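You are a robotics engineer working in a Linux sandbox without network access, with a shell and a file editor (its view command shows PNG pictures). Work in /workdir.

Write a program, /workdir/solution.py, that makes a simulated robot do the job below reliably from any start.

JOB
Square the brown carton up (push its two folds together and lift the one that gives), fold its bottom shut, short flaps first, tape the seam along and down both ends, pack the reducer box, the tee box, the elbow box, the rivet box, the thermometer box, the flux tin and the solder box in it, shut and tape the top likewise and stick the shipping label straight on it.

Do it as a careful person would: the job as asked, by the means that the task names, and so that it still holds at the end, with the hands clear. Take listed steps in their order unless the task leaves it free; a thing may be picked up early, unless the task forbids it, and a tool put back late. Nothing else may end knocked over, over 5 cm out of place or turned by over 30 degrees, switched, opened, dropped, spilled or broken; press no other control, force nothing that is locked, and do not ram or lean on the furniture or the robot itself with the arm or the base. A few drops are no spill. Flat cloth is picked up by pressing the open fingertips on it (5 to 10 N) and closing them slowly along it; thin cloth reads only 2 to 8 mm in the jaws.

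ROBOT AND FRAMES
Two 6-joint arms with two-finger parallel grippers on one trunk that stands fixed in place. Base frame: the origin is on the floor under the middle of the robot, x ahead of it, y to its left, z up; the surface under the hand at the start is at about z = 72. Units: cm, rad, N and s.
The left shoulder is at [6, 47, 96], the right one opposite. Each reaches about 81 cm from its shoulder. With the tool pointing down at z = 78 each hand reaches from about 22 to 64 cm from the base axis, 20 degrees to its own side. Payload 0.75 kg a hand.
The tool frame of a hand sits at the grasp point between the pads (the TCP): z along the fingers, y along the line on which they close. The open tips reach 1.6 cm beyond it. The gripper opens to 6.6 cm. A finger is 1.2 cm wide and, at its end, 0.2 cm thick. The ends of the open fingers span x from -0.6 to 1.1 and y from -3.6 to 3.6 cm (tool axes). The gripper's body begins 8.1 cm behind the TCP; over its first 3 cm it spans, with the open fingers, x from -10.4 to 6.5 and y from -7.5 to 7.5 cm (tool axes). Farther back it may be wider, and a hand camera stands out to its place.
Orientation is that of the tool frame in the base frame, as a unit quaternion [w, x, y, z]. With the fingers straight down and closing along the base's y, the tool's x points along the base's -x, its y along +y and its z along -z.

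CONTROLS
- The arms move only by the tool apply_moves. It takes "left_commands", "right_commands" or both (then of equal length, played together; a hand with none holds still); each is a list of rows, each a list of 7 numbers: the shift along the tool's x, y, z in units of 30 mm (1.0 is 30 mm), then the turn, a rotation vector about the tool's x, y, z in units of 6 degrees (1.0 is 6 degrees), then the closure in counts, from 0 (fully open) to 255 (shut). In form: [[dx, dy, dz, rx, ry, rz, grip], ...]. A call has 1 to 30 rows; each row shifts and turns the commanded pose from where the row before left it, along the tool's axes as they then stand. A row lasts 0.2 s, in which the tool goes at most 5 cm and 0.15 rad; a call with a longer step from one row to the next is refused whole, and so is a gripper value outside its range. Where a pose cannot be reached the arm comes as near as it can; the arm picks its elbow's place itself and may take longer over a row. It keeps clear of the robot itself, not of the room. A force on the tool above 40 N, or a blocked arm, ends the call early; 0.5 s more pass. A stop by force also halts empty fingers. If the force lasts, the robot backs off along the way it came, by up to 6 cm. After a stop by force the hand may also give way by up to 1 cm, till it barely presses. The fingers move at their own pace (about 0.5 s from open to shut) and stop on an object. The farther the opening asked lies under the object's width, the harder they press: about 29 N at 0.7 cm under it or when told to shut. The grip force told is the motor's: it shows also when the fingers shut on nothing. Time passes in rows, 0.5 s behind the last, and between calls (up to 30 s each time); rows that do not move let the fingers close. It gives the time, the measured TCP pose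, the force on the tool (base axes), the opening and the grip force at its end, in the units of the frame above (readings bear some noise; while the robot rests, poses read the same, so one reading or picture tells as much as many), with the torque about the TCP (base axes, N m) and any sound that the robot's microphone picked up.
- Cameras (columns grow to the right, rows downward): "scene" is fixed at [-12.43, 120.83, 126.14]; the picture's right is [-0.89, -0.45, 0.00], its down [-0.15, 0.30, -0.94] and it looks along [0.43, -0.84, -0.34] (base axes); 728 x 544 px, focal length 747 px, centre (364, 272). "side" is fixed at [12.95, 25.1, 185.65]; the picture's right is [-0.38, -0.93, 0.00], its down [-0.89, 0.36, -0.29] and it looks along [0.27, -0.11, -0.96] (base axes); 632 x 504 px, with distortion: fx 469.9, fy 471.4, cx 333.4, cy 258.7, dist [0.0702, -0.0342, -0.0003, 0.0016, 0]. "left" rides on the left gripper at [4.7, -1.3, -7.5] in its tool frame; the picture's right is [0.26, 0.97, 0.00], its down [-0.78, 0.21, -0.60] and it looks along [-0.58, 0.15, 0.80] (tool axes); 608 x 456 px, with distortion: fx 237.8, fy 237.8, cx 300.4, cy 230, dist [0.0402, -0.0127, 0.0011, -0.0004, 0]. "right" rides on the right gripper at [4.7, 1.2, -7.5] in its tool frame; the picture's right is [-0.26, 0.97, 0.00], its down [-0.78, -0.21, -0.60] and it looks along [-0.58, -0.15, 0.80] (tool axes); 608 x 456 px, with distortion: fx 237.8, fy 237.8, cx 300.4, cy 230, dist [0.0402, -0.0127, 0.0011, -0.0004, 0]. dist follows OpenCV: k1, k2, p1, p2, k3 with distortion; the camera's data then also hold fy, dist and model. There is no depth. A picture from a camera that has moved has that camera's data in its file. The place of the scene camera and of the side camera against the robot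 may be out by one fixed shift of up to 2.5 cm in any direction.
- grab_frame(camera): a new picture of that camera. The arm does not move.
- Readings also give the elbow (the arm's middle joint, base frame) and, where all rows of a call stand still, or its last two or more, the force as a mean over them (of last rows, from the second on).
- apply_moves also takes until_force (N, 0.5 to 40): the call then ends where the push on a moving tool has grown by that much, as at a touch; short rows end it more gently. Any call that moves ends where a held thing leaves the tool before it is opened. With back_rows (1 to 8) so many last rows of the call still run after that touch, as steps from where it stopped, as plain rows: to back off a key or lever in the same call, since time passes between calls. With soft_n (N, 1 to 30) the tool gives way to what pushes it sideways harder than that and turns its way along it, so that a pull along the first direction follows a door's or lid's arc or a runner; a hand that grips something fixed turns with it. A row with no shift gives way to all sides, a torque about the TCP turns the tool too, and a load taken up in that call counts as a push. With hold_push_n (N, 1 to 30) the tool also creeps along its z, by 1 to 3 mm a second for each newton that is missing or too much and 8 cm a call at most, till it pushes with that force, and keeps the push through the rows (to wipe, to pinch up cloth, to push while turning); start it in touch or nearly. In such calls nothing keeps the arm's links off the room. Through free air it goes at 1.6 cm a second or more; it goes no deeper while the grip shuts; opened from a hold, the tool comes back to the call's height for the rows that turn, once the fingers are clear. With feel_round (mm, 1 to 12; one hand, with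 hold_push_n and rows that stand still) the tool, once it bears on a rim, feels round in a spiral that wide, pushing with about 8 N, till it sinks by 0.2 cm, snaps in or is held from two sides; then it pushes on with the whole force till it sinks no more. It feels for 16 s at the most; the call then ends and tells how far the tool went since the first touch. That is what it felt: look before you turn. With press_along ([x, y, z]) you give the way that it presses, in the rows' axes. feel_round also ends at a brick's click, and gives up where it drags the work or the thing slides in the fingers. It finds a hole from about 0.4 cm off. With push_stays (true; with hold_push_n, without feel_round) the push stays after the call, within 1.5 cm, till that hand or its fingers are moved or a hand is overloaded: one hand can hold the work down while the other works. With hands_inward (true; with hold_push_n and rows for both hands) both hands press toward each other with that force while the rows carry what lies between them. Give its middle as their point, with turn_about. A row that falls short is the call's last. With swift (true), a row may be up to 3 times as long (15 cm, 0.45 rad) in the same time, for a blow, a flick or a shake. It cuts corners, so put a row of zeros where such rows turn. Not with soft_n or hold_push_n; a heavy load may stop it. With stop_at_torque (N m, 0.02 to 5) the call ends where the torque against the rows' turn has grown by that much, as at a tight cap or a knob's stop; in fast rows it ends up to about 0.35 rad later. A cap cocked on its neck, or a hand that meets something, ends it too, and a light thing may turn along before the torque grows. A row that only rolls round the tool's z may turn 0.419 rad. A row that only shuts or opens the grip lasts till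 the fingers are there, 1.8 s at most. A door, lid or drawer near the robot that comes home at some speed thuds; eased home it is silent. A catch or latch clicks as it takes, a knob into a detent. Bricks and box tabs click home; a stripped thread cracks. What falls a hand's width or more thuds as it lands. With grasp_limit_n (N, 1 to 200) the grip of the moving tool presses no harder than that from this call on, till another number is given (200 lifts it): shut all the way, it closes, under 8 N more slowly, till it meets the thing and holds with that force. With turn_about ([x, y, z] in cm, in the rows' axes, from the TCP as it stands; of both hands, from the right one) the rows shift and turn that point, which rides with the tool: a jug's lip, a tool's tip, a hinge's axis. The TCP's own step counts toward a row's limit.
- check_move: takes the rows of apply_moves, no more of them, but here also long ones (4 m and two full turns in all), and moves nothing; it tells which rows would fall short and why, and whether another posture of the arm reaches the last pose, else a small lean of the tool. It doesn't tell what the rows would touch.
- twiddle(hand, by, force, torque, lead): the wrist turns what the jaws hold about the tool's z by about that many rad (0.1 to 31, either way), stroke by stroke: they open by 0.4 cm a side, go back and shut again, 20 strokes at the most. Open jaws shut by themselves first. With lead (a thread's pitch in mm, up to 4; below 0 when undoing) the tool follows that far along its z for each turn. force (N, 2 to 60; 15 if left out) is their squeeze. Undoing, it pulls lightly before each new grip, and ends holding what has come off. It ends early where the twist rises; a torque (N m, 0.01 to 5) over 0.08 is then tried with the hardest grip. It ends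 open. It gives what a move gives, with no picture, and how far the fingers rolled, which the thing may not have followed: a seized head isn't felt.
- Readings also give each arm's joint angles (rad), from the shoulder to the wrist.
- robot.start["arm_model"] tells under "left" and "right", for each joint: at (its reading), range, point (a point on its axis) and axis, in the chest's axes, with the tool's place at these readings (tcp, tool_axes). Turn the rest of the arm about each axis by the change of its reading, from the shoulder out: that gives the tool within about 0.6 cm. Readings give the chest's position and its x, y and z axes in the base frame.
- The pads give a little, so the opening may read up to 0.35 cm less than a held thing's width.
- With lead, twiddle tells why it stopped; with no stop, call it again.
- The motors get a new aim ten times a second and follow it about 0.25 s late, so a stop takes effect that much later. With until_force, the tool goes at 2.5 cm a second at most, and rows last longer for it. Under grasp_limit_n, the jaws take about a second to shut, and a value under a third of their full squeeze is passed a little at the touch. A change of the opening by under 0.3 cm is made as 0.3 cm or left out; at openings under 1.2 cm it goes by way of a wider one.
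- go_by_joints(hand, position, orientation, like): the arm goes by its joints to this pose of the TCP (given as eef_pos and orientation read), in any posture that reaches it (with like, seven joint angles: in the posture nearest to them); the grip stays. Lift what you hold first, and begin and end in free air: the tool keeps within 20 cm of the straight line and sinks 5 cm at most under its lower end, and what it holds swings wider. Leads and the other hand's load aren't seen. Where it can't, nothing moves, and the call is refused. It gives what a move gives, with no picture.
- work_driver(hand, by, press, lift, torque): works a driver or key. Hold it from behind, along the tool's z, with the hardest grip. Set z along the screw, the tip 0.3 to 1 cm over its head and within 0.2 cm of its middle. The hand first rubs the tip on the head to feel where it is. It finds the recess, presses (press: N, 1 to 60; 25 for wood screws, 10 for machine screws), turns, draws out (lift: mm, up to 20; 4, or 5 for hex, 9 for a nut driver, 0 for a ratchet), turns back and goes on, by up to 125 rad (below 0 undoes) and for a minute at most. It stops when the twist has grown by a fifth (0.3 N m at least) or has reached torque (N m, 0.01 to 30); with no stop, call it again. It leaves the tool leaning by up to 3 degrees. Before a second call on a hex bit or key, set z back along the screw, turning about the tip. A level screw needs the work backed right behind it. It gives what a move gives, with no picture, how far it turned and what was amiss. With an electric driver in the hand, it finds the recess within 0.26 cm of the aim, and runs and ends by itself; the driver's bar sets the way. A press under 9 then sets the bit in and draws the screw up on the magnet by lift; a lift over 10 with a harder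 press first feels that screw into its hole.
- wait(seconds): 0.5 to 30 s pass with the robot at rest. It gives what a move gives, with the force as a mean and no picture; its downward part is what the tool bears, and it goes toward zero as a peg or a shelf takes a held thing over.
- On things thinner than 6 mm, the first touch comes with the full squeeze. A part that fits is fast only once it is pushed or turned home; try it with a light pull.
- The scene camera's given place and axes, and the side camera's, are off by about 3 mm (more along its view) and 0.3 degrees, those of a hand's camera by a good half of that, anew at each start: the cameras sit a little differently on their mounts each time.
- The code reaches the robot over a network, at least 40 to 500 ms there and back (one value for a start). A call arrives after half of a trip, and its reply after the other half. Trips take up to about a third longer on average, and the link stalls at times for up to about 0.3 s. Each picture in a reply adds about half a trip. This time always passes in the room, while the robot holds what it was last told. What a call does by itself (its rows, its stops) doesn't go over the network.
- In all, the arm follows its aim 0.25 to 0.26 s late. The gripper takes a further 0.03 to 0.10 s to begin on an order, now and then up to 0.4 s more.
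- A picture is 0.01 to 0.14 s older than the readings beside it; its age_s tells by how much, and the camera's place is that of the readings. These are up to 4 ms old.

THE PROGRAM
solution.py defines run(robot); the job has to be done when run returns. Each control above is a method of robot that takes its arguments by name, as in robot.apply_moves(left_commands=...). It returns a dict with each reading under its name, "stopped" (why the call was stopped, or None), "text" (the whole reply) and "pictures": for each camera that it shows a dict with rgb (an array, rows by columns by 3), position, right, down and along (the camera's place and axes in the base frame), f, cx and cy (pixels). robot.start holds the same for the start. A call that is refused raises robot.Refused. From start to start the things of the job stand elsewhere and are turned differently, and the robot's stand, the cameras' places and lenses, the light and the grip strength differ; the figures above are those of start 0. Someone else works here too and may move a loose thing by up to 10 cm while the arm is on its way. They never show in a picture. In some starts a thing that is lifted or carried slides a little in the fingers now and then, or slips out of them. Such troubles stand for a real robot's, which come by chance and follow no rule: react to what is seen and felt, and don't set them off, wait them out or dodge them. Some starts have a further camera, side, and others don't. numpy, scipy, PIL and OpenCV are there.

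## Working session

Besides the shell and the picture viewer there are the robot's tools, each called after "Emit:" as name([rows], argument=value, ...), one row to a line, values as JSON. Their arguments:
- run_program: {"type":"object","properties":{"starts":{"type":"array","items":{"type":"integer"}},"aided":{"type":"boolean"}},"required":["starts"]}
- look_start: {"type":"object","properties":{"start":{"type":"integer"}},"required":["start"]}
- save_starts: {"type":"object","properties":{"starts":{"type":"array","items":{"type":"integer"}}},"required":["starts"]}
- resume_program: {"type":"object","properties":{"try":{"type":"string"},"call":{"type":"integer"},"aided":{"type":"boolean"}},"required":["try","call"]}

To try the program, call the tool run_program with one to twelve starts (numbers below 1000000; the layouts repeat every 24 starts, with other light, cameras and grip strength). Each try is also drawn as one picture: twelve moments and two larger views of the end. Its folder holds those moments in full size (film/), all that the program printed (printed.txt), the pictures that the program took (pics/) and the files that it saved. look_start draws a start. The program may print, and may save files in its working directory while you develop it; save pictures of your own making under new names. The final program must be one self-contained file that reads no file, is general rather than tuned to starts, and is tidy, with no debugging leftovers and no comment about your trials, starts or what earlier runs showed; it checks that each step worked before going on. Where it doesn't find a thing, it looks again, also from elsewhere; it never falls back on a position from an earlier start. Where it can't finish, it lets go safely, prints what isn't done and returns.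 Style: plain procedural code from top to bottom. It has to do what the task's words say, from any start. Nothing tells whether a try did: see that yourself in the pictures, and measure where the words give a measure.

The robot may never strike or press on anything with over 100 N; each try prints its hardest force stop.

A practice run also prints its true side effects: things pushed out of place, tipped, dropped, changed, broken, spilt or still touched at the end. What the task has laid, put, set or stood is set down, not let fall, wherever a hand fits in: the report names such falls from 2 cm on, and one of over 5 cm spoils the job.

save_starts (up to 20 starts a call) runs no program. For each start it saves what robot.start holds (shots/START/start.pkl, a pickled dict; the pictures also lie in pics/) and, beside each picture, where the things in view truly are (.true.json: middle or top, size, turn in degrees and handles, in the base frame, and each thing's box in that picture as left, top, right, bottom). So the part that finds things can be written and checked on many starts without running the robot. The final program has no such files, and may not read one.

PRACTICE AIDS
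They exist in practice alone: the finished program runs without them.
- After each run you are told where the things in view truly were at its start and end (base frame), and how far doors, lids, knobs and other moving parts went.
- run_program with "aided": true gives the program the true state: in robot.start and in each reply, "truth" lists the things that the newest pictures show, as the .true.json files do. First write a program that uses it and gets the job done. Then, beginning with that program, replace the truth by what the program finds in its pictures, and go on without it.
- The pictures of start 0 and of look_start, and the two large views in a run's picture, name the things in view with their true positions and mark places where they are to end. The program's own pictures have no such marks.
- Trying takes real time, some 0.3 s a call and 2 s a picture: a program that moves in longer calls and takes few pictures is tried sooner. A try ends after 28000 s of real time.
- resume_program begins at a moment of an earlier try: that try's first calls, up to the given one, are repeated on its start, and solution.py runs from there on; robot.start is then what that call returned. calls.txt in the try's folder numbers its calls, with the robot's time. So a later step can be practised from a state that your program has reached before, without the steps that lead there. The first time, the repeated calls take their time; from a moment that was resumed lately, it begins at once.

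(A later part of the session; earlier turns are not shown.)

View /tmp/m.png

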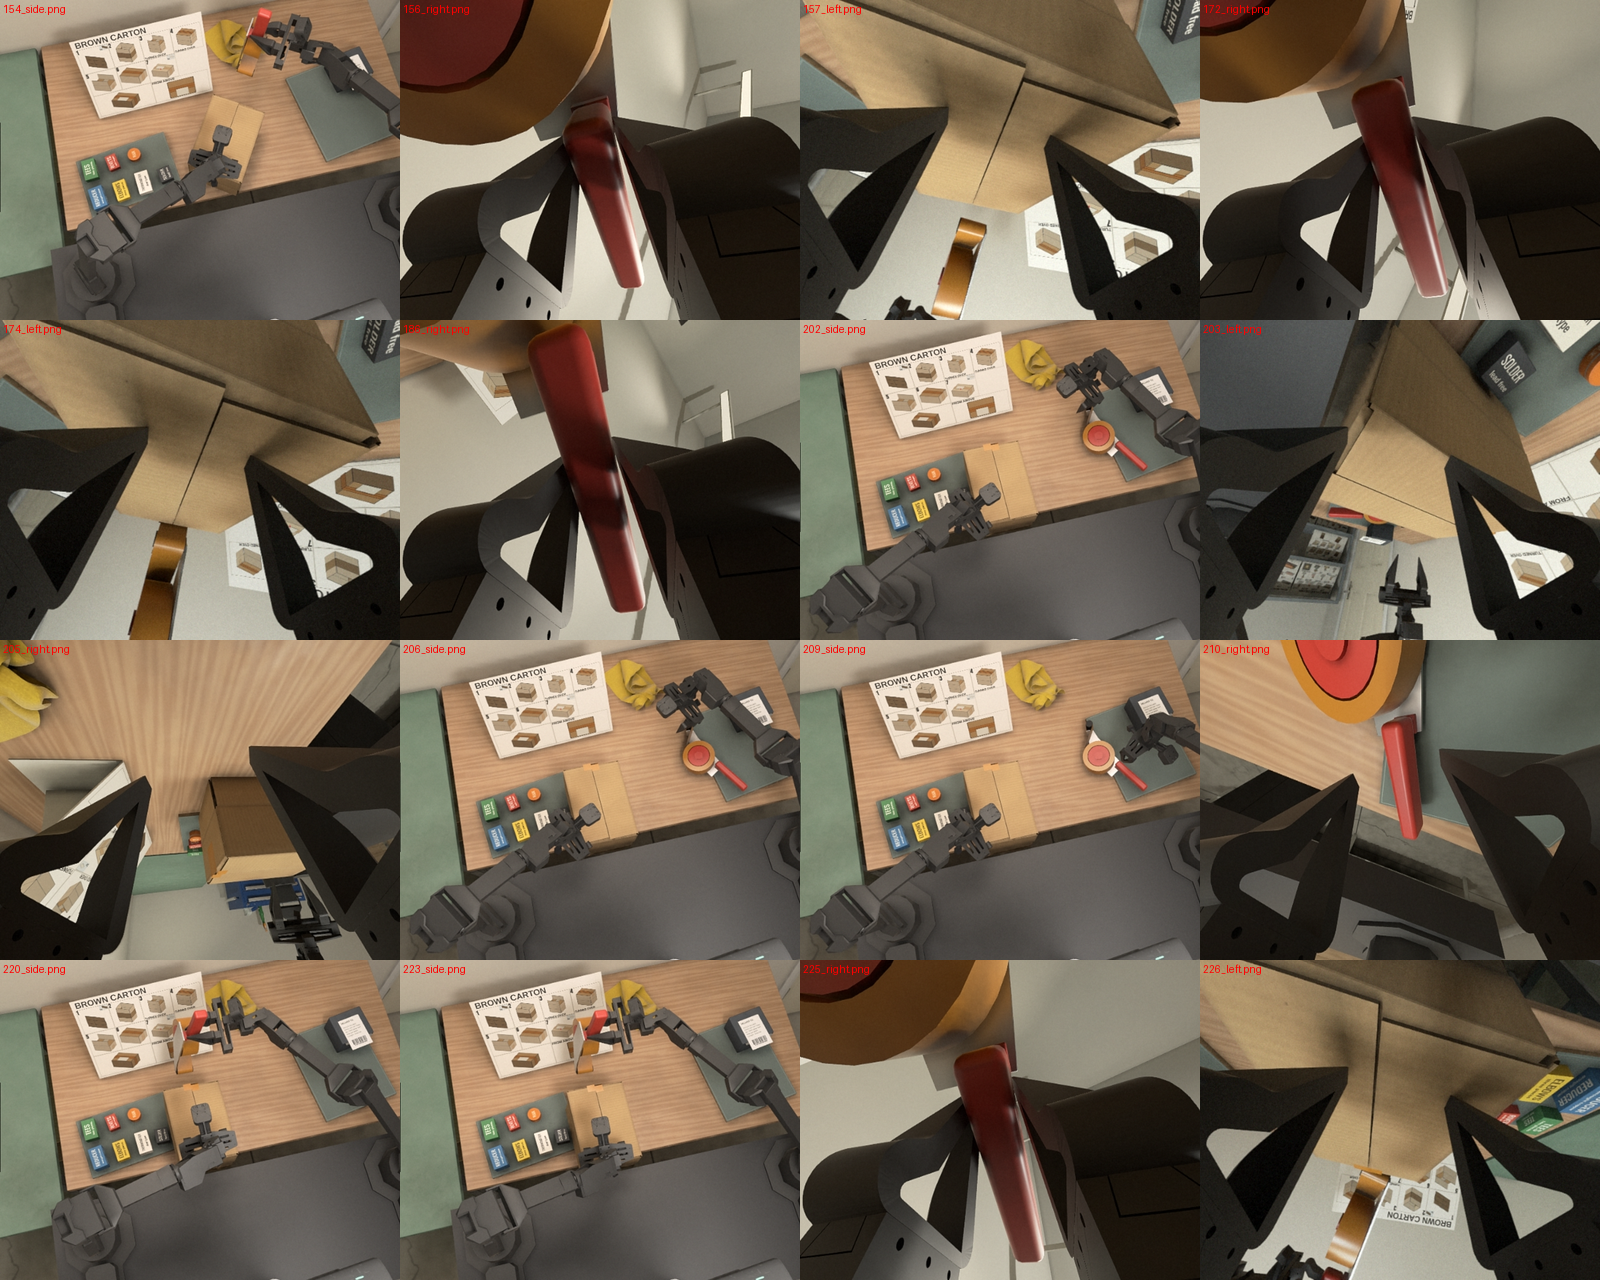

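```bash
cd /workdir && cat dev/src/20_arm.py dev/src/30_motion.py dev/src/95_run.py
```

```text
# ---------------------------------------------------------------- the arms

SHOULDER = {"left": vec(6, 47, 96), "right": vec(6, -47, 96)}
MIRROR = {"left": -1, "right": 1}
UPPER_ARM, FOREARM, HAND_LENGTH = np.hypot(30, 5.955), 30.0, 19.97
ELBOW_BEND = np.arctan2(5.955, 30)
LOWEST = vec(-3.054, -1.815, 0.035, -3.054, -1.8326, -3.054)
HIGHEST = vec(3.054, 1.2217, 3.1067, 3.054, 2.199, 3.054)
GIVE = np.radians(vec(0.78, 0.2, 0.17, 2, 0.33, 2.5))  # how far the joints yield per N m
OPEN = 6.6


def about_z(angle):
    c, s = np.cos(angle), np.sin(angle)
    return np.array([[c, -s, 0], [s, c, 0], [0, 0, 1]])


def about_y(angle):
    c, s = np.cos(angle), np.sin(angle)
    return np.array([[c, 0, s], [0, 1, 0], [-s, 0, c]])


def joints_in(reply, hand):
    return np.delete(np.array(reply[hand + "_joint angles"], float), 2)


def elbow_of(hand, q):
    return SHOULDER[hand] + UPPER_ARM * (about_z(MIRROR[hand] * q[0]) @ about_y(q[1] + ELBOW_BEND))[:, 2]


def tool_pose(hand, q):
    m = MIRROR[hand]
    forearm = about_z(m * q[0]) @ about_y(q[1] + q[2])
    R = forearm @ about_z(m * q[3]) @ about_y(q[4]) @ about_z(m * q[5])
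    return elbow_of(hand, q) + FOREARM * forearm[:, 2] + HAND_LENGTH * R[:, 2], R


def wrist_of(hand, p, R):
    """The middle of the wrist, from the shoulder."""
    return p - HAND_LENGTH * R[:, 2] - SHOULDER[hand]


def postures(hand, p, R):
    """The two sets of joint angles that bring the tool to a pose, or as near to it as the arm reaches."""
    m = MIRROR[hand]
    wrist = wrist_of(hand, p, R)
    d = min(norm(wrist), UPPER_ARM + FOREARM - 0.01)
    waist = np.arctan2(wrist[1], wrist[0])
    lean = np.arctan2(np.hypot(wrist[0], wrist[1]), wrist[2])
    upper = lean - np.arccos((UPPER_ARM ** 2 + d ** 2 - FOREARM ** 2) / (2 * UPPER_ARM * d))
    fore = lean + np.arccos((FOREARM ** 2 + d ** 2 - UPPER_ARM ** 2) / (2 * FOREARM * d))
    M = (about_z(waist) @ about_y(fore)).T @ R
    return [vec(m * waist, upper - ELBOW_BEND, fore - upper + ELBOW_BEND,
                m * np.arctan2(s * M[1, 2], s * M[0, 2]), s * np.arccos(np.clip(M[2, 2], -1, 1)),
                m * np.arctan2(s * M[2, 1], -s * M[2, 0])) for s in (1, -1)]


def posture_near(hand, p, R, near):
    """The joint angles for a pose that follow on smoothly from those given."""
    choices = postures(hand, p, R)
    for q in choices:
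        q[[3, 5]] += 2 * np.pi * np.round((near - q)[[3, 5]] / (2 * np.pi))
    return min(choices, key=lambda q: np.abs(q - near).sum())


def jacobian(hand, q):
    """Motion of the tool (m, rad) per rad of each joint."""
    p, R = tool_pose(hand, q)
    moved = [tool_pose(hand, q + step) for step in 1e-5 * np.eye(6)]
    return np.column_stack([np.r_[(p2 - p) / 100, rotvec_of(R2 @ R.T)] for p2, R2 in moved]) / 1e-5


DOWNWARD = np.diag([-1.0, 1, -1])
TO_JOINTS = {hand: np.linalg.inv(jacobian(hand, postures(hand, SHOULDER[hand] + vec(32, 0, -16), DOWNWARD)[0]))
             for hand in HANDS}


def joint_offsets(hand, error):
    """How far the joints are off their readings, from the tool's shift and turn in a middling pose."""
    return TO_JOINTS[hand] @ error[6:]


# ---------------------------------------------------------------- poses to aim at

Aim = namedtuple("Aim", "p R opening push", defaults=(None, np.zeros(6)))  # push: force (N) and torque (N m)
NO_FORCE = np.zeros(3)


def leaning(azimuth, tilt, roll=0):
    """The tool leaning from straight down toward an azimuth; unrolled, its camera is on the trailing side."""
    return turn(Z, azimuth) @ turn(Y, -tilt) @ DOWNWARD @ turn(Z, roll)


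def tips_at(point, R, opening=None, force=NO_FORCE):
    return Aim(point - 1.6 * R[:, 2], R, opening, np.r_[force, NO_FORCE])


def corner_at(point, R, opening=None, force=NO_FORCE):
    """Aims the fingertips' corners that lie away from the camera."""
    return tips_at(point + 0.6 * R[:, 0], R, opening, force)


def shifted(aim, shift):
    return Aim(aim.p + shift, aim.R, aim.opening)


def backed(aim, distance):
    return shifted(aim, -distance * aim.R[:, 2])


def measured(hand):
    return Aim(*tool_pose(hand, true_joints(hand)))


def aimed(hand):
    arm = S.arm[hand]
    return Aim(*tool_pose(hand, arm.q), arm.opening, arm.push)


def true_joints(hand):
    return joints_in(S.reply, hand) + joint_offsets(hand, S.errors[hand])


def opening_of(hand):
    return S.reply[hand + "_opening"]


# ---------------------------------------------------------------- keeping clear

HAND_PARTS = {hand: [((-2.5, -7.5, -10.7), (2.5, 7.5, -8.1)), ((-2.8, -3, -22), (2.8, 3, -10.5)),
                     ((-10.8, -2.4, -13.8), (-2.5, 2.4, -10.2)),
                     ((4.2, 1.25 * m - 1.2, -9.4), (6.6, 1.25 * m + 1.2, -6.8))] for hand, m in MIRROR.items()}


def block_points(low, high):
    """Points along the edges of a block."""
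    axes = [np.linspace(a, b, int((b - a) / 2) + 2) for a, b in zip(low, high)]
    points = grid(*axes)
    return points[((points == low) | (points == high)).sum(1) >= 2]


BODY_POINTS = {hand: np.vstack([block_points(*part) for part in parts]) for hand, parts in HAND_PARTS.items()}


def finger_points(opening):
    a, b, outer, s = grid([-1, 1], [-1, 1], [0, 1], [0, 1, 2, 3, 4, 5, 6, 8]).T
    stout = np.minimum(s, 6)
    return np.column_stack([a * (0.6 + 0.36 * stout), b * (opening / 2 + outer * (0.2 + 0.4 * stout)), 1.6 - s])


def hand_points(hand, opening, load=None):
    """Points on a hand and on the blocks that it carries, in the tool's axes."""
    load = S.arm[hand].load if load is None else load
    return np.vstack([finger_points(opening), BODY_POINTS[hand]] + [block_points(*part) for part in load])


def hand_blocks(hand, aim):
    wide = S.arm[hand].opening / 2
    fingers = [((-1.4, -wide - 1, -1.5), (1.4, wide + 1, 1.6)), ((-2.6, -wide - 2.4, -8), (2.6, wide + 2.4, -1.5))]
    return [(aim.p, aim.R, low, high) for low, high in HAND_PARTS[hand] + fingers + S.arm[hand].load]


def gaps(points, blocks):
    """The distance of each point from the nearest block, given as origin, axes and two corners."""
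    return np.min([gap_to_block((points - origin) @ R, low, high) for origin, R, low, high in blocks], 0)


def room(points, aims, blocks):
    """The least distance from the blocks of points that ride with the tool, at each of these poses."""
    return gaps(np.array([aim[0] + points @ aim[1].T for aim in aims]), blocks).min(1)


# ---------------------------------------------------------------- moving

Row = namedtuple("Row", "q opening push")


def adopt(hand):
    """Takes the pose in which the arm stands as the commanded one, as the robot does after a stop."""
    arm = S.arm[hand]
    arm.q, arm.sent = true_joints(hand), tool_pose(hand, joints_in(S.reply, hand))
    arm.push, arm.way, arm.bias = np.zeros((3, 6))


def as_read(hand, q):
    return np.clip(q - joint_offsets(hand, S.errors[hand]) - S.arm[hand].bias, LOWEST + 0.004, HIGHEST - 0.004)


def command(hand, row):
    """The robot's row for these joint angles, led by what friction, weight and the push take away."""
    arm = S.arm[hand]
    arm.way = np.clip(arm.way + (row.q - arm.q) / 0.002, -1, 1)
    offsets = joint_offsets(hand, S.errors[hand])
    arm.q, arm.opening, arm.push = np.clip(row.q, LOWEST + offsets, HIGHEST + offsets), row.opening, row.push
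    weight = norm(wrist_of(hand, *tool_pose(hand, row.q))[:2]) / 9.5
    lead = np.radians(vec(0.12, 0.15 + 0.09 * weight, 0.47, 0.2, 0.25, 0.12) * arm.way - vec(0, 0.1 * weight, 0, 0, 0, 0))
    if row.push.any():
        lead += GIVE * (jacobian(hand, row.q).T @ row.push)
    (p0, R0), (p, R) = arm.sent, tool_pose(hand, as_read(hand, row.q + lead))
    shift, spin = (p - p0) @ R0, rotvec_of(R0.T @ R)
    shift *= 4.95 / max(norm(shift), 4.95)
    spin *= 0.149 / max(norm(spin), 0.149)
    arm.sent = p0 + R0 @ shift, R0 @ rotation(spin)
    return [*map(float, shift / 3), *map(float, np.degrees(spin) / 6), float(np.clip(255 * (1 - row.opening / OPEN), 0, 255))]


def play(rows, free=False):
    """Plays each hand's rows. Where they end in free air, the arm's error there is learnt."""
    count = max(map(len, rows.values()))
    audit(rows)  #D
    for first in range(0, count, 30):
        commands = {hand + "_commands": [command(hand, own[min(i, len(own) - 1)]) for i in range(first, min(first + 30, count))]
                    for hand, own in rows.items()}
        S.reply = S.robot.apply_moves(**commands)
        S.heard += re.findall(r"\w+", S.reply["text"].partition("heard:")[2].partition("\n")[0])
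        report(rows)  #D
        for hand in HANDS:
            if S.reply["stopped"] or (hand in rows and hand + " hand out of reach" in S.reply["text"]):
                adopt(hand)
        check(not S.reply["stopped"], S.reply["stopped"])
    for hand in rows if free else ():
        S.arm[hand].bias += np.clip(true_joints(hand) - S.arm[hand].q, -0.03, 0.03) * vec(0.6, 0.6, 0.6, 0.2, 0.6, 0.2)


def straight_rows(hand, q, start, aim, count):
    spin = rotvec_of(start.R.T @ aim.R)
    rows = []
    for share in np.arange(1, count + 1) / count:
        q = posture_near(hand, start.p + share * (aim.p - start.p), start.R @ rotation(share * spin), q)
        rows.append(Row(q, start.opening if aim.opening is None else aim.opening, start.push + share * (aim.push - start.push)))
    return rows


def rows_needed(start, aim, step, spin=0.125):
    steps = norm(aim.p - start.p) / step, norm(rotvec_of(start.R.T @ aim.R)) / spin, norm(aim.push - start.push) / 3
    return int(max(steps) + 0.999) or 1


def move(step=4.0, spin=0.125, rest=0, free=False, **ways):
    """Moves one hand or both, in step, along straight lines through their lists of aims."""
    ways = {hand: way if isinstance(way, list) else [way] for hand, way in ways.items()}
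    rows = {hand: [Row(S.arm[hand].q, S.arm[hand].opening, S.arm[hand].push)] for hand in ways}
    for i in range(max(map(len, ways.values()))):
        legs = {hand: (Aim(*tool_pose(hand, rows[hand][-1].q), *rows[hand][-1][1:]), way[min(i, len(way) - 1)])
                for hand, way in ways.items()}
        count = max(rows_needed(*leg, step, spin) for leg in legs.values())
        for hand, leg in legs.items():
            rows[hand] += straight_rows(hand, rows[hand][-1].q, *leg, count)
    play({hand: own[1:] + own[-1:] * rest for hand, own in rows.items()}, free)


def set_fingers(hand, opening):
    arm = S.arm[hand]
    play({hand: [Row(arm.q, opening, arm.push)] * 4})


def settle(*hands):
    """Brings hands in free air closer to their aims."""
    for _ in range(2):
        astray = [hand for hand in hands if norm(measured(hand).p - aimed(hand).p) > 0.2]
        for hand in astray:
            lag = S.arm[hand].q - true_joints(hand)
            S.arm[hand].way = np.where(np.abs(lag) > 0.002, np.sign(lag), S.arm[hand].way)
        if astray:
            play({hand: [Row(S.arm[hand].q, S.arm[hand].opening, S.arm[hand].push)] * 2 for hand in astray}, True)


def joint_paths(hand, aims):
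    """For both postures of the wrist: the room (rad) to joint limits, stretched elbow and wrist, and the path."""
    paths = []
    for q in postures(hand, aims[0].p, aims[0].R):
        path = [q]
        for start, aim in zip(aims, aims[1:]):
            path += [row.q for row in straight_rows(hand, path[-1], start, aim, rows_needed(start, aim, 5, 0.25))]
        read = np.array(path) - joint_offsets(hand, S.errors[hand])
        margins = read - LOWEST, HIGHEST - read, read[:, 2] - ELBOW_BEND, np.abs(read[:, 4])
        paths.append((min(margin.min() for margin in margins), np.array(path)))
    return paths


def effort(hand, q):
    """How much it takes to get to these joint angles."""
    return np.abs(q - S.arm[hand].q).sum() + 3 * (q[4] * S.arm[hand].q[4] < 0)


def posture_for(hand, aims):
    """Joint angles for the first of the aims from which the arm can follow the others."""
    margin, path = max(joint_paths(hand, aims), key=lambda choice: min(choice[0], 0.25) - 0.005 * effort(hand, choice[1][0]))
    if margin < 0.12: note("   MARGIN", hand, round(margin, 2), path[0], path.min(0), path.max(0))  #D
    return path[0]


def ease(hand, aims):
    """How much room (rad), up to what is ample, the joints have along these aims."""
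    return min(0.4, max(margin for margin, _ in joint_paths(hand, aims)))


def joint_rows(hand, start, goal):
    poses = [Aim(*tool_pose(hand, q)) for q in np.linspace(start, goal, 11)]
    speed = max(max(norm(b.p - a.p) / 4.2, norm(rotvec_of(a.R.T @ b.R)) / 0.13) for a, b in zip(poses, poses[1:]))
    return list(np.linspace(start, goal, int(max(10 * speed, np.abs(goal - start).max() / 0.16)) + 2)[1:])


def detour(hand, q, shift):
    """Joint angles along a straight line from q."""
    start = Aim(*tool_pose(hand, q))
    return [q] + [row.q for row in straight_rows(hand, q, start, shifted(start, shift), int(norm(shift) / 4) + 1)]


def clear_route(hand, goal, opening):
    """A way out, across and in to these joint angles that keeps the hand clear of everything."""
    other = HANDS[hand == "left"]
    blocks = obstacles() + hand_blocks(other, aimed(other))
    points = hand_points(hand, max(opening, S.arm[hand].opening))
    aside = -MIRROR[hand] * Y
    shifts = [0 * Z, 6 * Z, 12 * Z, 6 * Z + 10 * aside, 19 * Z, 14 * Z + 18 * aside]
    wanted = min(3.0, room(points, [tool_pose(hand, q) for q in (S.arm[hand].q, goal)], blocks).min() - 0.2)
    best = (-np.inf, [], [goal], [])
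    for out, back in sorted(itertools.product(shifts, shifts), key=lambda pair: norm(pair[0]) + norm(pair[1])):
        leaving, coming = detour(hand, S.arm[hand].q, out), detour(hand, goal, back)[::-1]
        between = joint_rows(hand, leaving[-1], coming[0])
        read = np.array(leaving[1:] + coming[:-1]).reshape(-1, 6) - joint_offsets(hand, S.errors[hand])
        if (read < LOWEST - 0.1).any() or (read > HIGHEST + 0.1).any():
            continue
        ends = room(points, [tool_pose(hand, q) for q in leaving + coming], blocks).min() - wanted
        middle = room(points, [tool_pose(hand, q) for q in between], blocks)
        share = np.linspace(0, 1, len(middle))
        score = min(ends, (middle - np.minimum(3.0, wanted + 1.0 * len(middle) * np.minimum(share, 1 - share))).min())
        if score > best[0]:
            best = (score, leaving[1:] if out.any() else [], between, coming[1:] if back.any() else [])
        if score >= 0:
            break
    if best[0] < 0: note("   ROUTE", hand, round(best[0], 1), round(wanted, 1))  #D
    check(best[0] > -3, f"the {hand} hand finds no clear way")
    return best[1:]


def flip_wrist(hand, q):
    """Goes by joints to the wrist's other posture, which rows cannot reach."""
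    arm = S.arm[hand]
    read = as_read(hand, q)
    p, R = tool_pose(hand, read)
    S.reply = S.robot.go_by_joints(hand=hand, position=p.tolist(), like=np.insert(read, 2, 0).tolist(),
                                   orientation=np.roll(Rotation.from_matrix(R).as_quat(), 1).tolist())
    arm.q, arm.sent = q, (p, R)
    report([hand])  #D
    if S.reply["stopped"]:
        adopt(hand)
    check(not S.reply["stopped"], S.reply["stopped"])


def travel(hand, *aims, may_park=True):
    """Takes a hand through free air to the first aim, in a posture that also suits the later ones."""
    goal = posture_for(hand, aims)
    opening = S.arm[hand].opening if aims[0].opening is None else aims[0].opening
    leaving, between, coming = clear_route(hand, goal, opening)
    rows = [Row(q, S.arm[hand].opening, aims[0].push) for q in leaving]
    if goal[4] * S.arm[hand].q[4] < 0:
        if rows:
            play({hand: rows})
        try:
            flip_wrist(hand, between[-1])
        except S.robot.Refused:
            check(may_park, f"the {hand} wrist cannot turn over")
            park(hand)
            return travel(hand, *aims, may_park=False)
        rows, between = [], between[-1:]
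    play({hand: rows + [Row(q, opening, aims[0].push) for q in between + coming]}, True)

# ---------------------------------------------------------------- the job

TRIES = 5


def closing(end):
    return [(f"fold the short {end} flaps and the far one", fold_first_flaps), (f"fold the near {end} flap", fold_near_flap),
            (f"tape the {end} seam", tape_seam)]


STEPS = [("look over the table", survey), ("square the carton up", square_and_lock), ("stand it on its top", stand_up),
         *closing("bottom"), ("turn the carton over", turn_over), ("spread the top flaps", spread_long_flaps),
         *[(f"pack the {name}", partial(pack, name)) for name in ITEMS],
         *closing("top"), ("stick the label on", stick_label)]


def begin(robot):
    S.robot, S.reply, S.heard = robot, robot.start, []
    S.overview = "side" if "side" in robot.start["pictures"] else "scene"
    S.errors = {"left": np.zeros(12), "right": np.zeros(12), S.overview: np.zeros(6)}
    S.wood, S.board, S.things, S.stance, S.back, S.background = {}, {}, {}, None, 59.0, 0
    S.sizes = {name: item[1:] for name, item in ITEMS.items()} | {name: (*size, 0) for name, size in FLAT_THINGS.items()}
    S.arm = {hand: SimpleNamespace(opening=OPEN, load=[], put_back=None) for hand in HANDS}
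    for hand in HANDS:
        adopt(hand)


def stand_back(hand):
    """Puts back what a hand still holds, lets go and takes the hand out of the way."""
    arm = S.arm[hand]
    for _ in range(3):
        with suppress(Trouble, S.robot.Refused):
            if arm.put_back:
                move(rest=3, **{hand: shifted(aimed(hand), 0 * Z)})
                if opening_of(hand) > 1:
                    arm.put_back()
                arm.load, arm.put_back = [], None
            loose = Aim(*aimed(hand)[:2], max(arm.opening, 2.5))
            move(rest=2, **{hand: loose})
            if loose.p[2] < 100:
                move(step=2, **{hand: shifted(backed(loose, 7), 3 * Z)})
            park(hand)
            return


def carry_out(words, step):
    """Tries a step a few times, each time from what is then seen. Tells whether it was done."""
    for S.failures in range(TRIES):
        S.unsure = S.failures > 0
        try:
            step()
            return True
        except (Trouble, S.robot.Refused) as trouble:
            print(f"Trying to {words}: {trouble}")
            note("TROUBLE", words, trouble, S.reply["text"][:300] if S.reply["stopped"] else ""); peek("side", "scene")  #D
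        for hand in reversed(HANDS):
            stand_back(hand)
        if any(arm.put_back for arm in S.arm.values()):
            break
    return False


def run(robot):
    robot = Spy(robot)  #D
    begin(robot)
    for number, (words, step) in enumerate(STEPS):
        if not checkpoint(number, words): continue  #D
        if not carry_out(words, step):
            print("Not done:", "; ".join(words for words, _ in STEPS[number:]))
            return
    checkpoint(len(STEPS), "end")  #D
    print("The carton is packed, taped and labelled.")
```

```bash
cd /workdir && cat dev/env.py && sed -n 1,110p dev/src/40_vision.py && cat runs/095_start56/pics/172_right.json | head -c 900
```

```text
# offline environment: all source parts + helpers
import glob,pickle,time,sys
for _f in sorted(glob.glob('/workdir/dev/src/*.py')): exec(compile(open(_f).read(),_f,'exec'))
np.set_printoptions(precision=2,suppress=True,linewidth=170)
def note(*a): print(*a)
def noerr(): S.errors={c:np.zeros(12 if c in HANDS else 6) for c in('left','right','side','scene')}
def mont(ims,cols,w=None,path='/tmp/m.png'):
    w=w or ims[0].shape[1]; h=int(w*ims[0].shape[0]/ims[0].shape[1])
    W=np.zeros((h*((len(ims)+cols-1)//cols),w*cols,3),np.uint8)
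    for i,im in enumerate(ims):
        if im.ndim==2: im=np.dstack([im]*3)
        W[(i//cols)*h:(i//cols+1)*h,(i%cols)*w:(i%cols+1)*w]=cv2.resize(im,(w,h),interpolation=cv2.INTER_AREA if w<im.shape[1] else cv2.INTER_CUBIC)
    cv2.imwrite(path,W[...,::-1])
def dots(view,P,col=(255,0,255),im=None,s=1):
    if im is None: im=cv2.resize(view.picture['rgb'],None,fx=s,fy=s,interpolation=cv2.INTER_CUBIC)
    for u in (project(view,np.asarray(P))+0.5)*s-0.5: cv2.circle(im,tuple(np.int32(u*16)),14,col,-1,cv2.LINE_AA,4)
    return im
def survey_views(s):
    L=pickle.load(open(f'/workdir/runs/064_start{s}/survey.pkl','rb')); T={}; V=[]
    r0=pickle.load(open(f'/workdir/shots/{s}/start.pkl','rb'))
    for c,p,r in L:
        T.update({t['name']:t for t in r['truth']}); rep={}
        if c in HANDS:
            Rc,tc=view_from(c,r0['pictures'][c],r0).told; R=np.column_stack([p['right'],p['down'],p['along']])@Rc.T
            rep={c+'_joint angles':np.insert(postures(c,p['position']-R@tc,R)[0],2,0)}
        V.append(view_from(c,p,rep))
    return V,T
import json
def loadpic(f):
    c=json.load(open(f[:-3]+'json')); c['rgb']=cv2.imread(f)[...,::-1].copy(); return c
def cropat(v,im,P,w=120,h=100,s=1):
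    u=(project(v,np.asarray(P,float))*s).astype(int); im=cv2.copyMakeBorder(im,h*s,h*s,w*s,w*s,0); u=np.clip(u,0,np.array(im.shape[1::-1])-[2*w*s,2*h*s]); return im[u[1]:u[1]+2*h*s,u[0]:u[0]+2*w*s].copy()
def carton_dots(v,stance,pose,angles,s=2):
    F=carton_faces(stance,angles); eye=(v.t-vec(*pose[:2],0))@turn(Z,pose[2]); return dots(v,edges_at(in_sight(rims(F),F,eye),pose)[0],s=s)
def load_view(f,state=True):
    """f: .../v/NNN_cam.pkl ; sets S from the file"""
    K=pickle.load(open(f,'rb'))
    if state:
        vars(S).update(K['S']); S.stance=S.stance and Stance(*S.stance)
    cam=f[:-4].split('_')[-1]; K['pic']['rgb']=cv2.imread(f[:-3]+'png')[...,::-1].copy()
    return view_from(cam,K['pic'],K['S']['reply']),K['T'],K['who']
def load_survey(d):
    """state after the survey, with the newer fields; returns its views and the truth"""
    K=pickle.load(open(glob.glob(d+'/ck/01_*')[0],'rb')); vars(S).update(K['S']); S.stance=None
    fs=[f for f in sorted(glob.glob(d+'/v/*.pkl')) if pickle.load(open(f,'rb'))['who'].startswith('survey')]
    V=[load_view(f,False)[0] for f in fs]; th=[S.things[k] for k in FLAT_THINGS]; S.board={}
    for c in {v.camera for v in V}: S.board[c]=table_colours([v for v in V if v.camera==c],th)[1]
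    S.sizes={**{k:v[1:] for k,v in ITEMS.items()},**{k:v+(0,) for k,v in FLAT_THINGS.items()}}
    return V,K['T']
def background_of(B):
    v=B[-1]; return fine_slopes(v)*(1-silhouette(v,placed(CORNERS*vec(22,15,1)+(TABLE+1)*Z,S.things['carton'])))
S.background=0

# ---------------------------------------------------------------- pictures

def view_from(camera, picture, reply):
    """A picture with its camera's pose and the images that the searches work on."""
    view = SimpleNamespace(camera=camera, picture=picture, R=np.column_stack(
        [picture["right"], picture["down"], picture["along"]]), t=np.array(picture["position"], float))
    view.told, view.reply, view.background, view.nearest = (view.R, view.t), reply, 0, None
    if camera in HANDS:
        view.q = joints_in(reply, camera)
        p, R = tool_pose(camera, view.q)
        view.told = R.T @ view.R, R.T @ (view.t - p)
    view.R, view.t = camera_pose(view, S.errors[camera])
    red, green, blue = cv2.split(np.log(cv2.GaussianBlur(picture["rgb"].astype(np.float32), (0, 0), 1.0) + 4))
    view.light, view.warmth = (red + green + blue) / 3, red - blue
    view.green = green - 0.6 * red - 0.4 * blue
    sharp = np.log(picture["rgb"].astype(np.float32).mean(2) + 4)
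    view.grain = cv2.GaussianBlur(np.abs(sharp - cv2.GaussianBlur(sharp, (0, 0), 1.2)), (0, 0), 0.9)
    dark = (picture["rgb"].max(2) < 55).astype(np.uint8)
    view.dark = cv2.dilate(dark, np.ones((5, 5), np.uint8)) > 0
    return view


def look(camera):
    return view_from(camera, S.robot.grab_frame(camera=camera)["pictures"][camera], S.reply)


def camera_pose(view, error, play=0):
    """Where a camera truly is, given its turn and shift on its mount and, for a hand, the tool's error."""
    R, t = view.told[0] @ rotation(error[:3]), view.told[1] + error[3:6]
    if view.camera not in HANDS:
        return R, t
    p, tool = tool_pose(view.camera, view.q + joint_offsets(view.camera, error) + play)
    return tool @ R, p + tool @ t


def project(view, points, pose=None):
    """Pixels of points; those outside the lens's field land far outside the picture."""
    R, t = pose or (view.R, view.t)
    local = (points - t) @ R
    depth = np.maximum(local[..., 2], 1e-3)
    x, y = local[..., 0] / depth, local[..., 1] / depth
    c = view.picture
    k1, k2, p1, p2, k3 = c.get("dist", np.zeros(5))
    r2 = np.minimum(x * x + y * y, 3.0)
    gain = 1 + r2 * (k1 + r2 * (k2 + r2 * k3))
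    u = x * gain + 2 * p1 * x * y + p2 * (r2 + 2 * x * x)
    v = y * gain + 2 * p2 * x * y + p1 * (r2 + 2 * y * y)
    pixels = np.stack([c["f"] * u + c["cx"], c.get("fy", c["f"]) * v + c["cy"]], -1)
    return np.where(local[..., 2:] > 1, np.clip(pixels, -5000, 5000), -5000)


def sample(image, pixels):
    """The image's values at the pixels; NaN outside it."""
    rows = pixels.reshape(-1, pixels.shape[-2], 2).astype(np.float32)
    values = [cv2.remap(image, part, None, cv2.INTER_LINEAR, borderValue=(np.nan,) * 4)
              for part in np.array_split(rows, len(rows) // 30000 + 1)]
    return np.concatenate(values).reshape(pixels.shape[:-1] + image.shape[2:])


def across(view, points, tangents, pose=None):
    """Pixels of points on edges, and unit vectors across these edges in the picture."""
    pixels = project(view, points, pose)
    along = project(view, points + 0.1 * tangents, pose) - pixels
    normals = np.stack([-along[..., 1], along[..., 0]], -1)
    return pixels, normals / (np.linalg.norm(normals, axis=-1, keepdims=True) + 1e-9)


def line(a, b, spacing=1.0):
    """Rows along an edge, short of its ends: point, tangent, and the side on which the thing lies if that is known."""
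    a, b = np.asarray(a, float), np.asarray(b, float)
    count = max(2, int(round(norm(b - a) / spacing)))
    return np.array([np.r_[a + (b - a) * (i + 0.5) / count, unit(b - a), 0] for i in range(count)])


def edges_at(edges, pose):
    return placed(edges[:, :3], pose), edges[:, 3:6] @ turn(Z, pose[2]).T


def slopes(image):
    return [cv2.Sobel(image.astype(np.float32), -1, *order, scale=1 / 8) for order in ((1, 0), (0, 1))]


def fine_slopes(view):
    """The slopes of light, warmth and green, without those of soft shadows."""
    images = view.light, 0.6 * view.warmth, 1.5 * view.green
    return np.array([slopes(image - cv2.GaussianBlur(image, (0, 0), 3)) for image in images])


def card_in(view):
    _, warmth, green = S.wood[view.camera]
    return np.clip((view.green - green) / 0.04, 0, 1) * np.clip((view.warmth - warmth + 0.25) / 0.15, 0, 1)


def edge_image(view, blur, body):
    """Per pixel: the doubled direction across its edge, as long as that edge is clear, and the way into the body.

    Edges that the view shares with its background don't count, and the robot's arms give NaN.
    """
    slope = fine_slopes(view)
    dx, dy = slope[:, 0], slope[:, 1]
    strength, change = (cv2.dilate((part ** 2).sum((0, 1)), np.ones((5, 5), np.uint8))
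                        for part in (slope, slope - view.background))
    edges = np.dstack([(dx * dx - dy * dy).sum(0), 2 * (dx * dy).sum(0)]) / (strength[..., None] + 0.02 ** 2)
    image = np.dstack([edges * np.hypot(1, 1.3 * blur), np.dstack(slopes(body)) * 2.5 * np.hypot(1.5, blur)])
    image = cv2.GaussianBlur(np.float32(image * np.minimum(1, change / (strength + 1e-9))[..., None]), (0, 0), blur)
    return np.where(robot_in(view)[..., None], np.float32("nan"), image)


def block_faces(low, high):
{"position": [45.48, -11.75, 107.2], "right": [-0.8095, 0.5731, 0.1277], "down": [-0.1697, -0.4367, 0.8834], "along": [0.5621, 0.6935, 0.4508], "f": 237.8, "cx": 300.4, "cy": 230.0, "fy": 237.8, "dist": [0.0402, -0.0127, 0.0011, -0.0004, 0], "model": "radial", "age_s": 0.045}
```

```bash
cd /workdir && grep -h "grip seen\|GRIP\|grip" runs/08[47]_*/log.txt runs/092_*/log.txt | head -70; grep -h "lock angle" runs/09[23]_*/log.txt | tr '\n' ' '; grep -l "out of reach" runs/0[89]*/log.txt
```

```text
[124] GRIP true centre [4.9 -1.8 -1.1] pivot -2 twist 2.1 seen centre [4.8 -1.8 -0.5] x [2.2 2.5 -0 0 ] seat [1.3 -0 -0 0 ]
[141] GRIP true centre [5.7 -1.9 -1 ] pivot -3 twist 0.8 seen centre [5.6 -1.8 -0.3] x [-1.3 0.1 0.6 0.3] seat [-0.8 -0 0.8 0 ]
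[176] GRIP true centre [6.4 -1.5 -0.6] pivot -6 twist 3.3 seen centre [6.1 -1.8 -0.2] x [-4.8 2 0.9 0.5] seat [-2.9 0 1.3 0 ]
[382] GRIP true centre [4.7 -1.8 -1 ] pivot -2 twist 1.9 seen centre [4.7 -1.8 -0.5] x [2.7 2.7 -0.1 0 ] seat [1.6 -0 -0.1 0 ]
[399] GRIP true centre [5.4 -2 -1 ] pivot -2 twist 0.5 seen centre [5.2 -1.8 -0.4] x [-0.7 0 0.3 0.2] seat [-0.4 -0 0.4 0 ]
[435] GRIP true centre [6 -1.7 -0.6] pivot -6 twist 3.0 seen centre [5.8 -1.7 -0.3] x [-2.7 2.9 0.7 0.2] seat [-1.6 1 1 0 ]
[148] GRIP true centre [4.6 -2.1 -0.5] pivot -2 twist 1.7 seen centre [5 -1.8 -0.5] x [1.3 3.5 0.2 0.3] seat [0.8 -0 0.2 0 ]
[165] GRIP true centre [5.3 -2.3 -0.4] pivot -2 twist 0.1 seen centre [5 -1.8 -0.4] x [-0.3 0.4 0.1 0.3] seat [-0.2 -0 0.2 0 ]
[204] GRIP true centre [6 -2 -0.2] pivot -4 twist 2.1 seen centre [5.6 -1.7 -0.3] x [-1.6 2.5 0.6 0.4] seat [-1 1 0.8 0 ]
[429] GRIP true centre [4.7 -2.2 -0.4] pivot -3 twist 0.9 seen centre [4.8 -1.8 -0.5] x [1.2 3.9 -0 0 ] seat [0.7 -0 -0 0 ]
[449] GRIP true centre [5.4 -2.2 -0.4] pivot -4 twist 0.1 seen centre [5.1 -1.8 -0.3] x [-2.3 0.1 0.2 0.1] seat [-1.4 -0 0.3 0 ]
[485] GRIP true centre [6.1 -2 0.1] pivot -8 twist 1.8 seen centre [5.7 -1.8 -0.2] x [-4.7 2.7 0.7 0 ] seat [-2.8 0 0.9 0 ]
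[126] GRIP true centre [4.4 -2 -0.8] pivot -0 twist 0.8 seen centre [5 -1.8 -0.6] x [3.3 2.8 0.1 0.1] seat [2 -0 0.2 0 ]
[146] GRIP true centre [5.3 -2.1 -0.6] pivot -3 twist -1.0 seen centre [5.6 -1.8 -0.3] x [-1.4 -0 0.5 0.2] seat [-0.8 -0 0.8 0 ]
[183] GRIP true centre [6.2 -0.8 -0.4] pivot -4 twist 10.3 seen centre [6.1 -0.9 0 ] x [-8.2 9.2 0.7 1.2] seat [-4.9 9.9 1 0 ]
[376] GRIP true centre [4 -2.1 -0.5] pivot -6 twist -0.0 seen centre [4.4 -1.8 -0.4] x [-0.3 3 -0.3 0.1] seat [-0.2 -0 -0.4 0 ]
[395] GRIP true centre [5.2 -2.2 -0.4] pivot -5 twist -1.0 seen centre [5.3 -1.8 -0.2] x [-3.9 -0.3 0.3 0.3] seat [-2.3 -0 0.5 0 ]
[433] GRIP true centre [6.1 -0.9 -0.3] pivot -5 twist 9.9 seen centre [6.1 -0.9 0.1] x [-9 9.2 0.7 1 ] seat [-5.4 10.5 1 0 ]
[194] GRIP true centre [5.1 -2 -0.7] pivot -5 twist 0.6 seen centre [4.9 -1.8 -0.3] x [-1.3 1.8 0.1 0 ] seat [-0.8 -0 0.1 0 ]
[210] GRIP true centre [5.8 -2.1 -0.1] pivot -8 twist -1.3 seen centre [5.4 -1.8 0.1] x [-10.3 -2 0.4 0.7] seat [-6.2 -0 0.6 0 ]
[245] GRIP true centre [6.2 -1.1 0.4] pivot -12 twist 8.2 seen centre [6.1 -1 0.5] x [-17 6.6 0.8 1.2] seat [-10.2 9 1.1 0 ]
[443] GRIP true centre [4.9 -2.2 -0.6] pivot -4 twist 0.3 seen centre [4.7 -1.8 -0.3] x [-1.5 1.3 -0.1 0.2] seat [-0.9 -0 -0.2 0 ]
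[460] GRIP true centre [5.8 -2.2 -0.2] pivot -7 twist -1.3 seen centre [5.4 -1.8 0 ] x [-8.5 -1.7 0.4 0.7] seat [-5.1 -0 0.6 0 ]
[494] GRIP true centre [6.3 -1.1 0.2] pivot -9 twist 8.5 seen centre [5.8 -1 0.4] x [-16 6.3 0.6 1.4] seat [-9.6 9 0.8 0 ]
[130] GRIP true centre [4.2 -1.9 -0.7] pivot -3 twist 0.1 seen centre [4.4 -1.8 -0.3] x [-2.9 0.6 -0.3 0.9] seat [-1.8 -0 -0.4 0 ]
[147] GRIP true centre [4.9 -2.1 -0.6] pivot -4 twist -0.5 seen centre [4.9 -1.8 -0.3] x [-2.7 -0.5 0 0.5] seat [-1.6 -0 0 0 ]
[182] GRIP true centre [5.6 -1.5 -0.4] pivot -6 twist 5.7 seen centre [5.4 -1.4 -0.2] x [-4.5 5.2 0.4 0.6] seat [-2.7 5 0.5 0 ]
[377] GRIP true centre [4.4 -1.9 -0.8] pivot -3 twist 0.9 seen centre [4.4 -1.8 -0.4] x [0.1 1.8 -0.3 0.2] seat [0 -0 -0.4 0 ]
[394] GRIP true centre [5.2 -2.1 -0.6] pivot -4 twist -0.1 seen centre [5.3 -1.8 -0.3] x [-2.3 -0 0.3 0.3] seat [-1.4 -0 0.5 0 ]
[428] GRIP true centre [6 -1.5 -0.3] pivot -6 twist 4.8 seen centre [6 -1.4 0 ] x [-7.7 4 0.8 0.9] seat [-4.6 5 1.1 0 ]
[131] GRIP true centre [4.7 -2 -0.6] pivot -4 twist 0.6 seen centre [4.8 -1.8 -0.2] x [-4.8 -0.2 -0 0.7] seat [-2.9 -0 -0.1 0 ]
[146] GRIP true centre [5.2 -2.2 -0.4] pivot -5 twist -0.8 seen centre [4.8 -1.8 -0.1] x [-6.8 -2 -0 0.9] seat [-4.1 -0 -0 0 ]
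[182] GRIP true centre [5.7 -1.6 -0.1] pivot -8 twist 6.6 seen centre [5.1 -1.3 0.1] x [-8.8 5.1 0.1 0.8] seat [-5.3 6.2 0.1 0 ]
[376] GRIP true centre [4.4 -2 -0.3] pivot -5 twist 1.5 seen centre [4.2 -1.8 -0.1] x [-6.1 0.1 -0.4 0.8] seat [-3.7 -0 -0.6 0 ]
[391] GRIP true centre [5 -2.3 -0.2] pivot -7 twist -0.8 seen centre [4.5 -1.8 0 ] x [-8 -1.8 -0.3 0.9] seat [-4.8 -0 -0.4 0 ]
[425] GRIP true centre [5.6 -1.6 -0.1] pivot -7 twist 6.1 seen centre [5 -1.3 0.1] x [-9.5 4 0 1 ] seat [-5.7 5.4 0 0 ]
[134] GRIP true centre [4.4 -1.8 -0.3] pivot -6 twist 0.6 seen centre [4.2 -1.8 -0.1] x [-5.1 0.5 -0.4 0.5] seat [-3.1 -0 -0.6 0 ]
[153] GRIP true centre [5.3 -2 -0.1] pivot -7 twist -1.7 seen centre [5.2 -1.8 0.1] x [-9.1 -1.9 0.2 0.8] seat [-5.5 -0 0.3 0 ]
[191] GRIP true centre [5.8 -1 0.1] pivot -9 twist 9.2 seen centre [5.6 -1 0.3] x [-13.2 7.8 0.4 1.2] seat [-7.9 9.3 0.5 0 ]
[134] GRIP true centre [5.1 -2.4 -0.4] pivot -3 twist 1.5 seen centre [4.8 -1.8 -0.5] x [1.2 2.6 -0 -0 ] seat [0.7 -0 -0 -0 ]
[150] GRIP true centre [6.1 -2.4 -0.3] pivot -4 twist 0.4 seen centre [5.2 -1.8 -0.2] x [-4.7 -0.8 0.3 0.6] seat [-2.8 -0 0.4 0 ]
[186] GRIP true centre [6.7 -2.1 0.4] pivot -9 twist 2.3 seen centre [5.9 -1.6 0.1] x [-10.3 0.9 0.7 0.8] seat [-6.2 2 1 0 ]
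[228] GRIP true centre [4.9 -2.3 -0.2] pivot -2 twist 1.2 seen centre [4.5 -1.8 -0.4] x [0.5 3.1 -0.2 0.7] seat [0.3 -0 -0.3 0 ]
[243] GRIP true centre [5.8 -2.5 -0.2] pivot -3 twist 0.2 seen centre [5.1 -1.8 -0.3] x [-2.5 -0.2 0.2 0.6] seat [-1.5 -0 0.3 0 ]
[278] GRIP true centre [6.3 -2.1 0.2] pivot -5 twist 2.5 seen centre [5.5 -1.8 -0.1] x [-6.7 0.7 0.5 1 ] seat [-4 0 0.7 0 ]
[491] GRIP true centre [5.3 -2.4 -0.3] pivot -4 twist 1.4 seen centre [5 -1.8 -0.4] x [0.2 2.4 0.2 0.2] seat [0.1 -0 0.2 0 ]
[507] GRIP true centre [6.3 -2.5 -0.3] pivot -4 twist 0.4 seen centre [5.7 -1.8 -0.2] x [-3.6 -0.4 0.7 0.3] seat [-2.1 -0 0.9 0 ]
[539] GRIP true centre [6.9 -2.1 0.3] pivot -9 twist 2.9 seen centre [6.4 -1.6 0.1] x [-9.3 1.7 1.1 0.6] seat [-5.6 2 1.5 0 ]
[131] GRIP seen centre [4.7 -1.8 -0.5] x [1.1 2.4 -0.1 -0.2] seat [0.7 -0 -0.1 -0 ]
[142] GRIP seen centre [4.8 -1.8 -0.1] x [-6.7 -0.6 -0 0.4] seat [-4 -0 -0.1 0 ]
[178] GRIP seen centre [5.3 -1.3 -0 ] x [-7.3 7 0.2 0.5] seat [-4.4 5.8 0.3 0 ]
[364] GRIP seen centre [4.6 -1.8 -0.5] x [2.5 2.6 -0.1 0.3] seat [1.5 -0 -0.2 0 ]
[377] GRIP seen centre [4.8 -1.8 -0.3] x [-1.8 -0.3 0 0.5] seat [-1.1 -0 0 0 ]
[403] GRIP seen centre [5.5 -1.2 -0.2] x [-4.4 7.3 0.4 0.6] seat [-2.7 6.6 0.5 0 ]
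[137] GRIP seen centre [4.7 -1.8 -0.5] x [1.3 3.3 -0.1 -0 ] seat [0.8 -0 -0.1 -0 ]
[152] GRIP seen centre [5.4 -1.8 -0.4] x [0.5 0.9 0.4 0 ] seat [0.3 -0 0.6 0 ]
[189] GRIP seen centre [5.9 -1.7 -0.4] x [0.5 4.1 0.8 0.1] seat [0.3 1 1.1 0 ]
[372] GRIP seen centre [4.1 -1.8 -0.3] x [-2.9 2.9 -0.5 0.6] seat [-1.8 -0 -0.7 0 ]
[386] GRIP seen centre [4.6 -1.8 -0.4] x [-0 1 -0.1 -0.1] seat [-0 -0 -0.2 -0 ]
[421] GRIP seen centre [5.4 -1.7 -0.4] x [-0.6 4.4 0.4 0.1] seat [-0.4 1 0.6 0 ]
[131] GRIP seen centre [3.2 -1.8 0.1] x [-9.8 -0.9 -1.1 0.8] seat [-5.9 -0 -1.6 0 ]
[143] GRIP seen centre [3.9 -1.9 -0 ] x [-7.3 -1.4 -0.6 0.5] seat [-4.4 -1 -0.9 0 ]
[176] GRIP seen centre [3.9 -1.4 0 ] x [-7.9 3.6 -0.8 0.7] seat [-4.7 5 -1.1 0 ]
[363] GRIP seen centre [3.2 -1.8 0.1] x [-9.5 -1.1 -1.1 0.7] seat [-5.7 -0 -1.6 0 ]
[375] GRIP seen centre [3.6 -1.9 0.1] x [-9.4 -2 -0.8 0.5] seat [-5.6 -1 -1.2 0 ]
[406] GRIP seen centre [3.6 -1.4 0.1] x [-10.5 2.1 -1 1 ] seat [-6.3 4.6 -1.4 0 ]
[200] GRIP seen centre [3.6 -1.8 -0.3] x [-1.9 2.5 -0.9 0.4] seat [-1.1 -0 -1.2 0 ]
[214] GRIP seen centre [4.3 -1.8 -0.3] x [-2.5 -0.3 -0.3 0.3] seat [-1.5 -0 -0.5 0 ]
[246] GRIP seen centre [5 -0.9 -0.2] x [-3.1 10.2 -0 0.3] seat [-1.9 9.9 -0 0 ]
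[440] GRIP seen centre [3.6 -1.8 -0.2] x [-3.1 1.5 -0.8 0.2] seat [-1.9 -0 -1.2 0 ]
lock angle 102 lock angle 102 lock angle 98 lock angle 98 lock angle 102 lock angle 101 lock angle 68 lock angle 99 lock angle 100 lock angle 104 lock angle 103 lock angle 102 lock angle 102 
```

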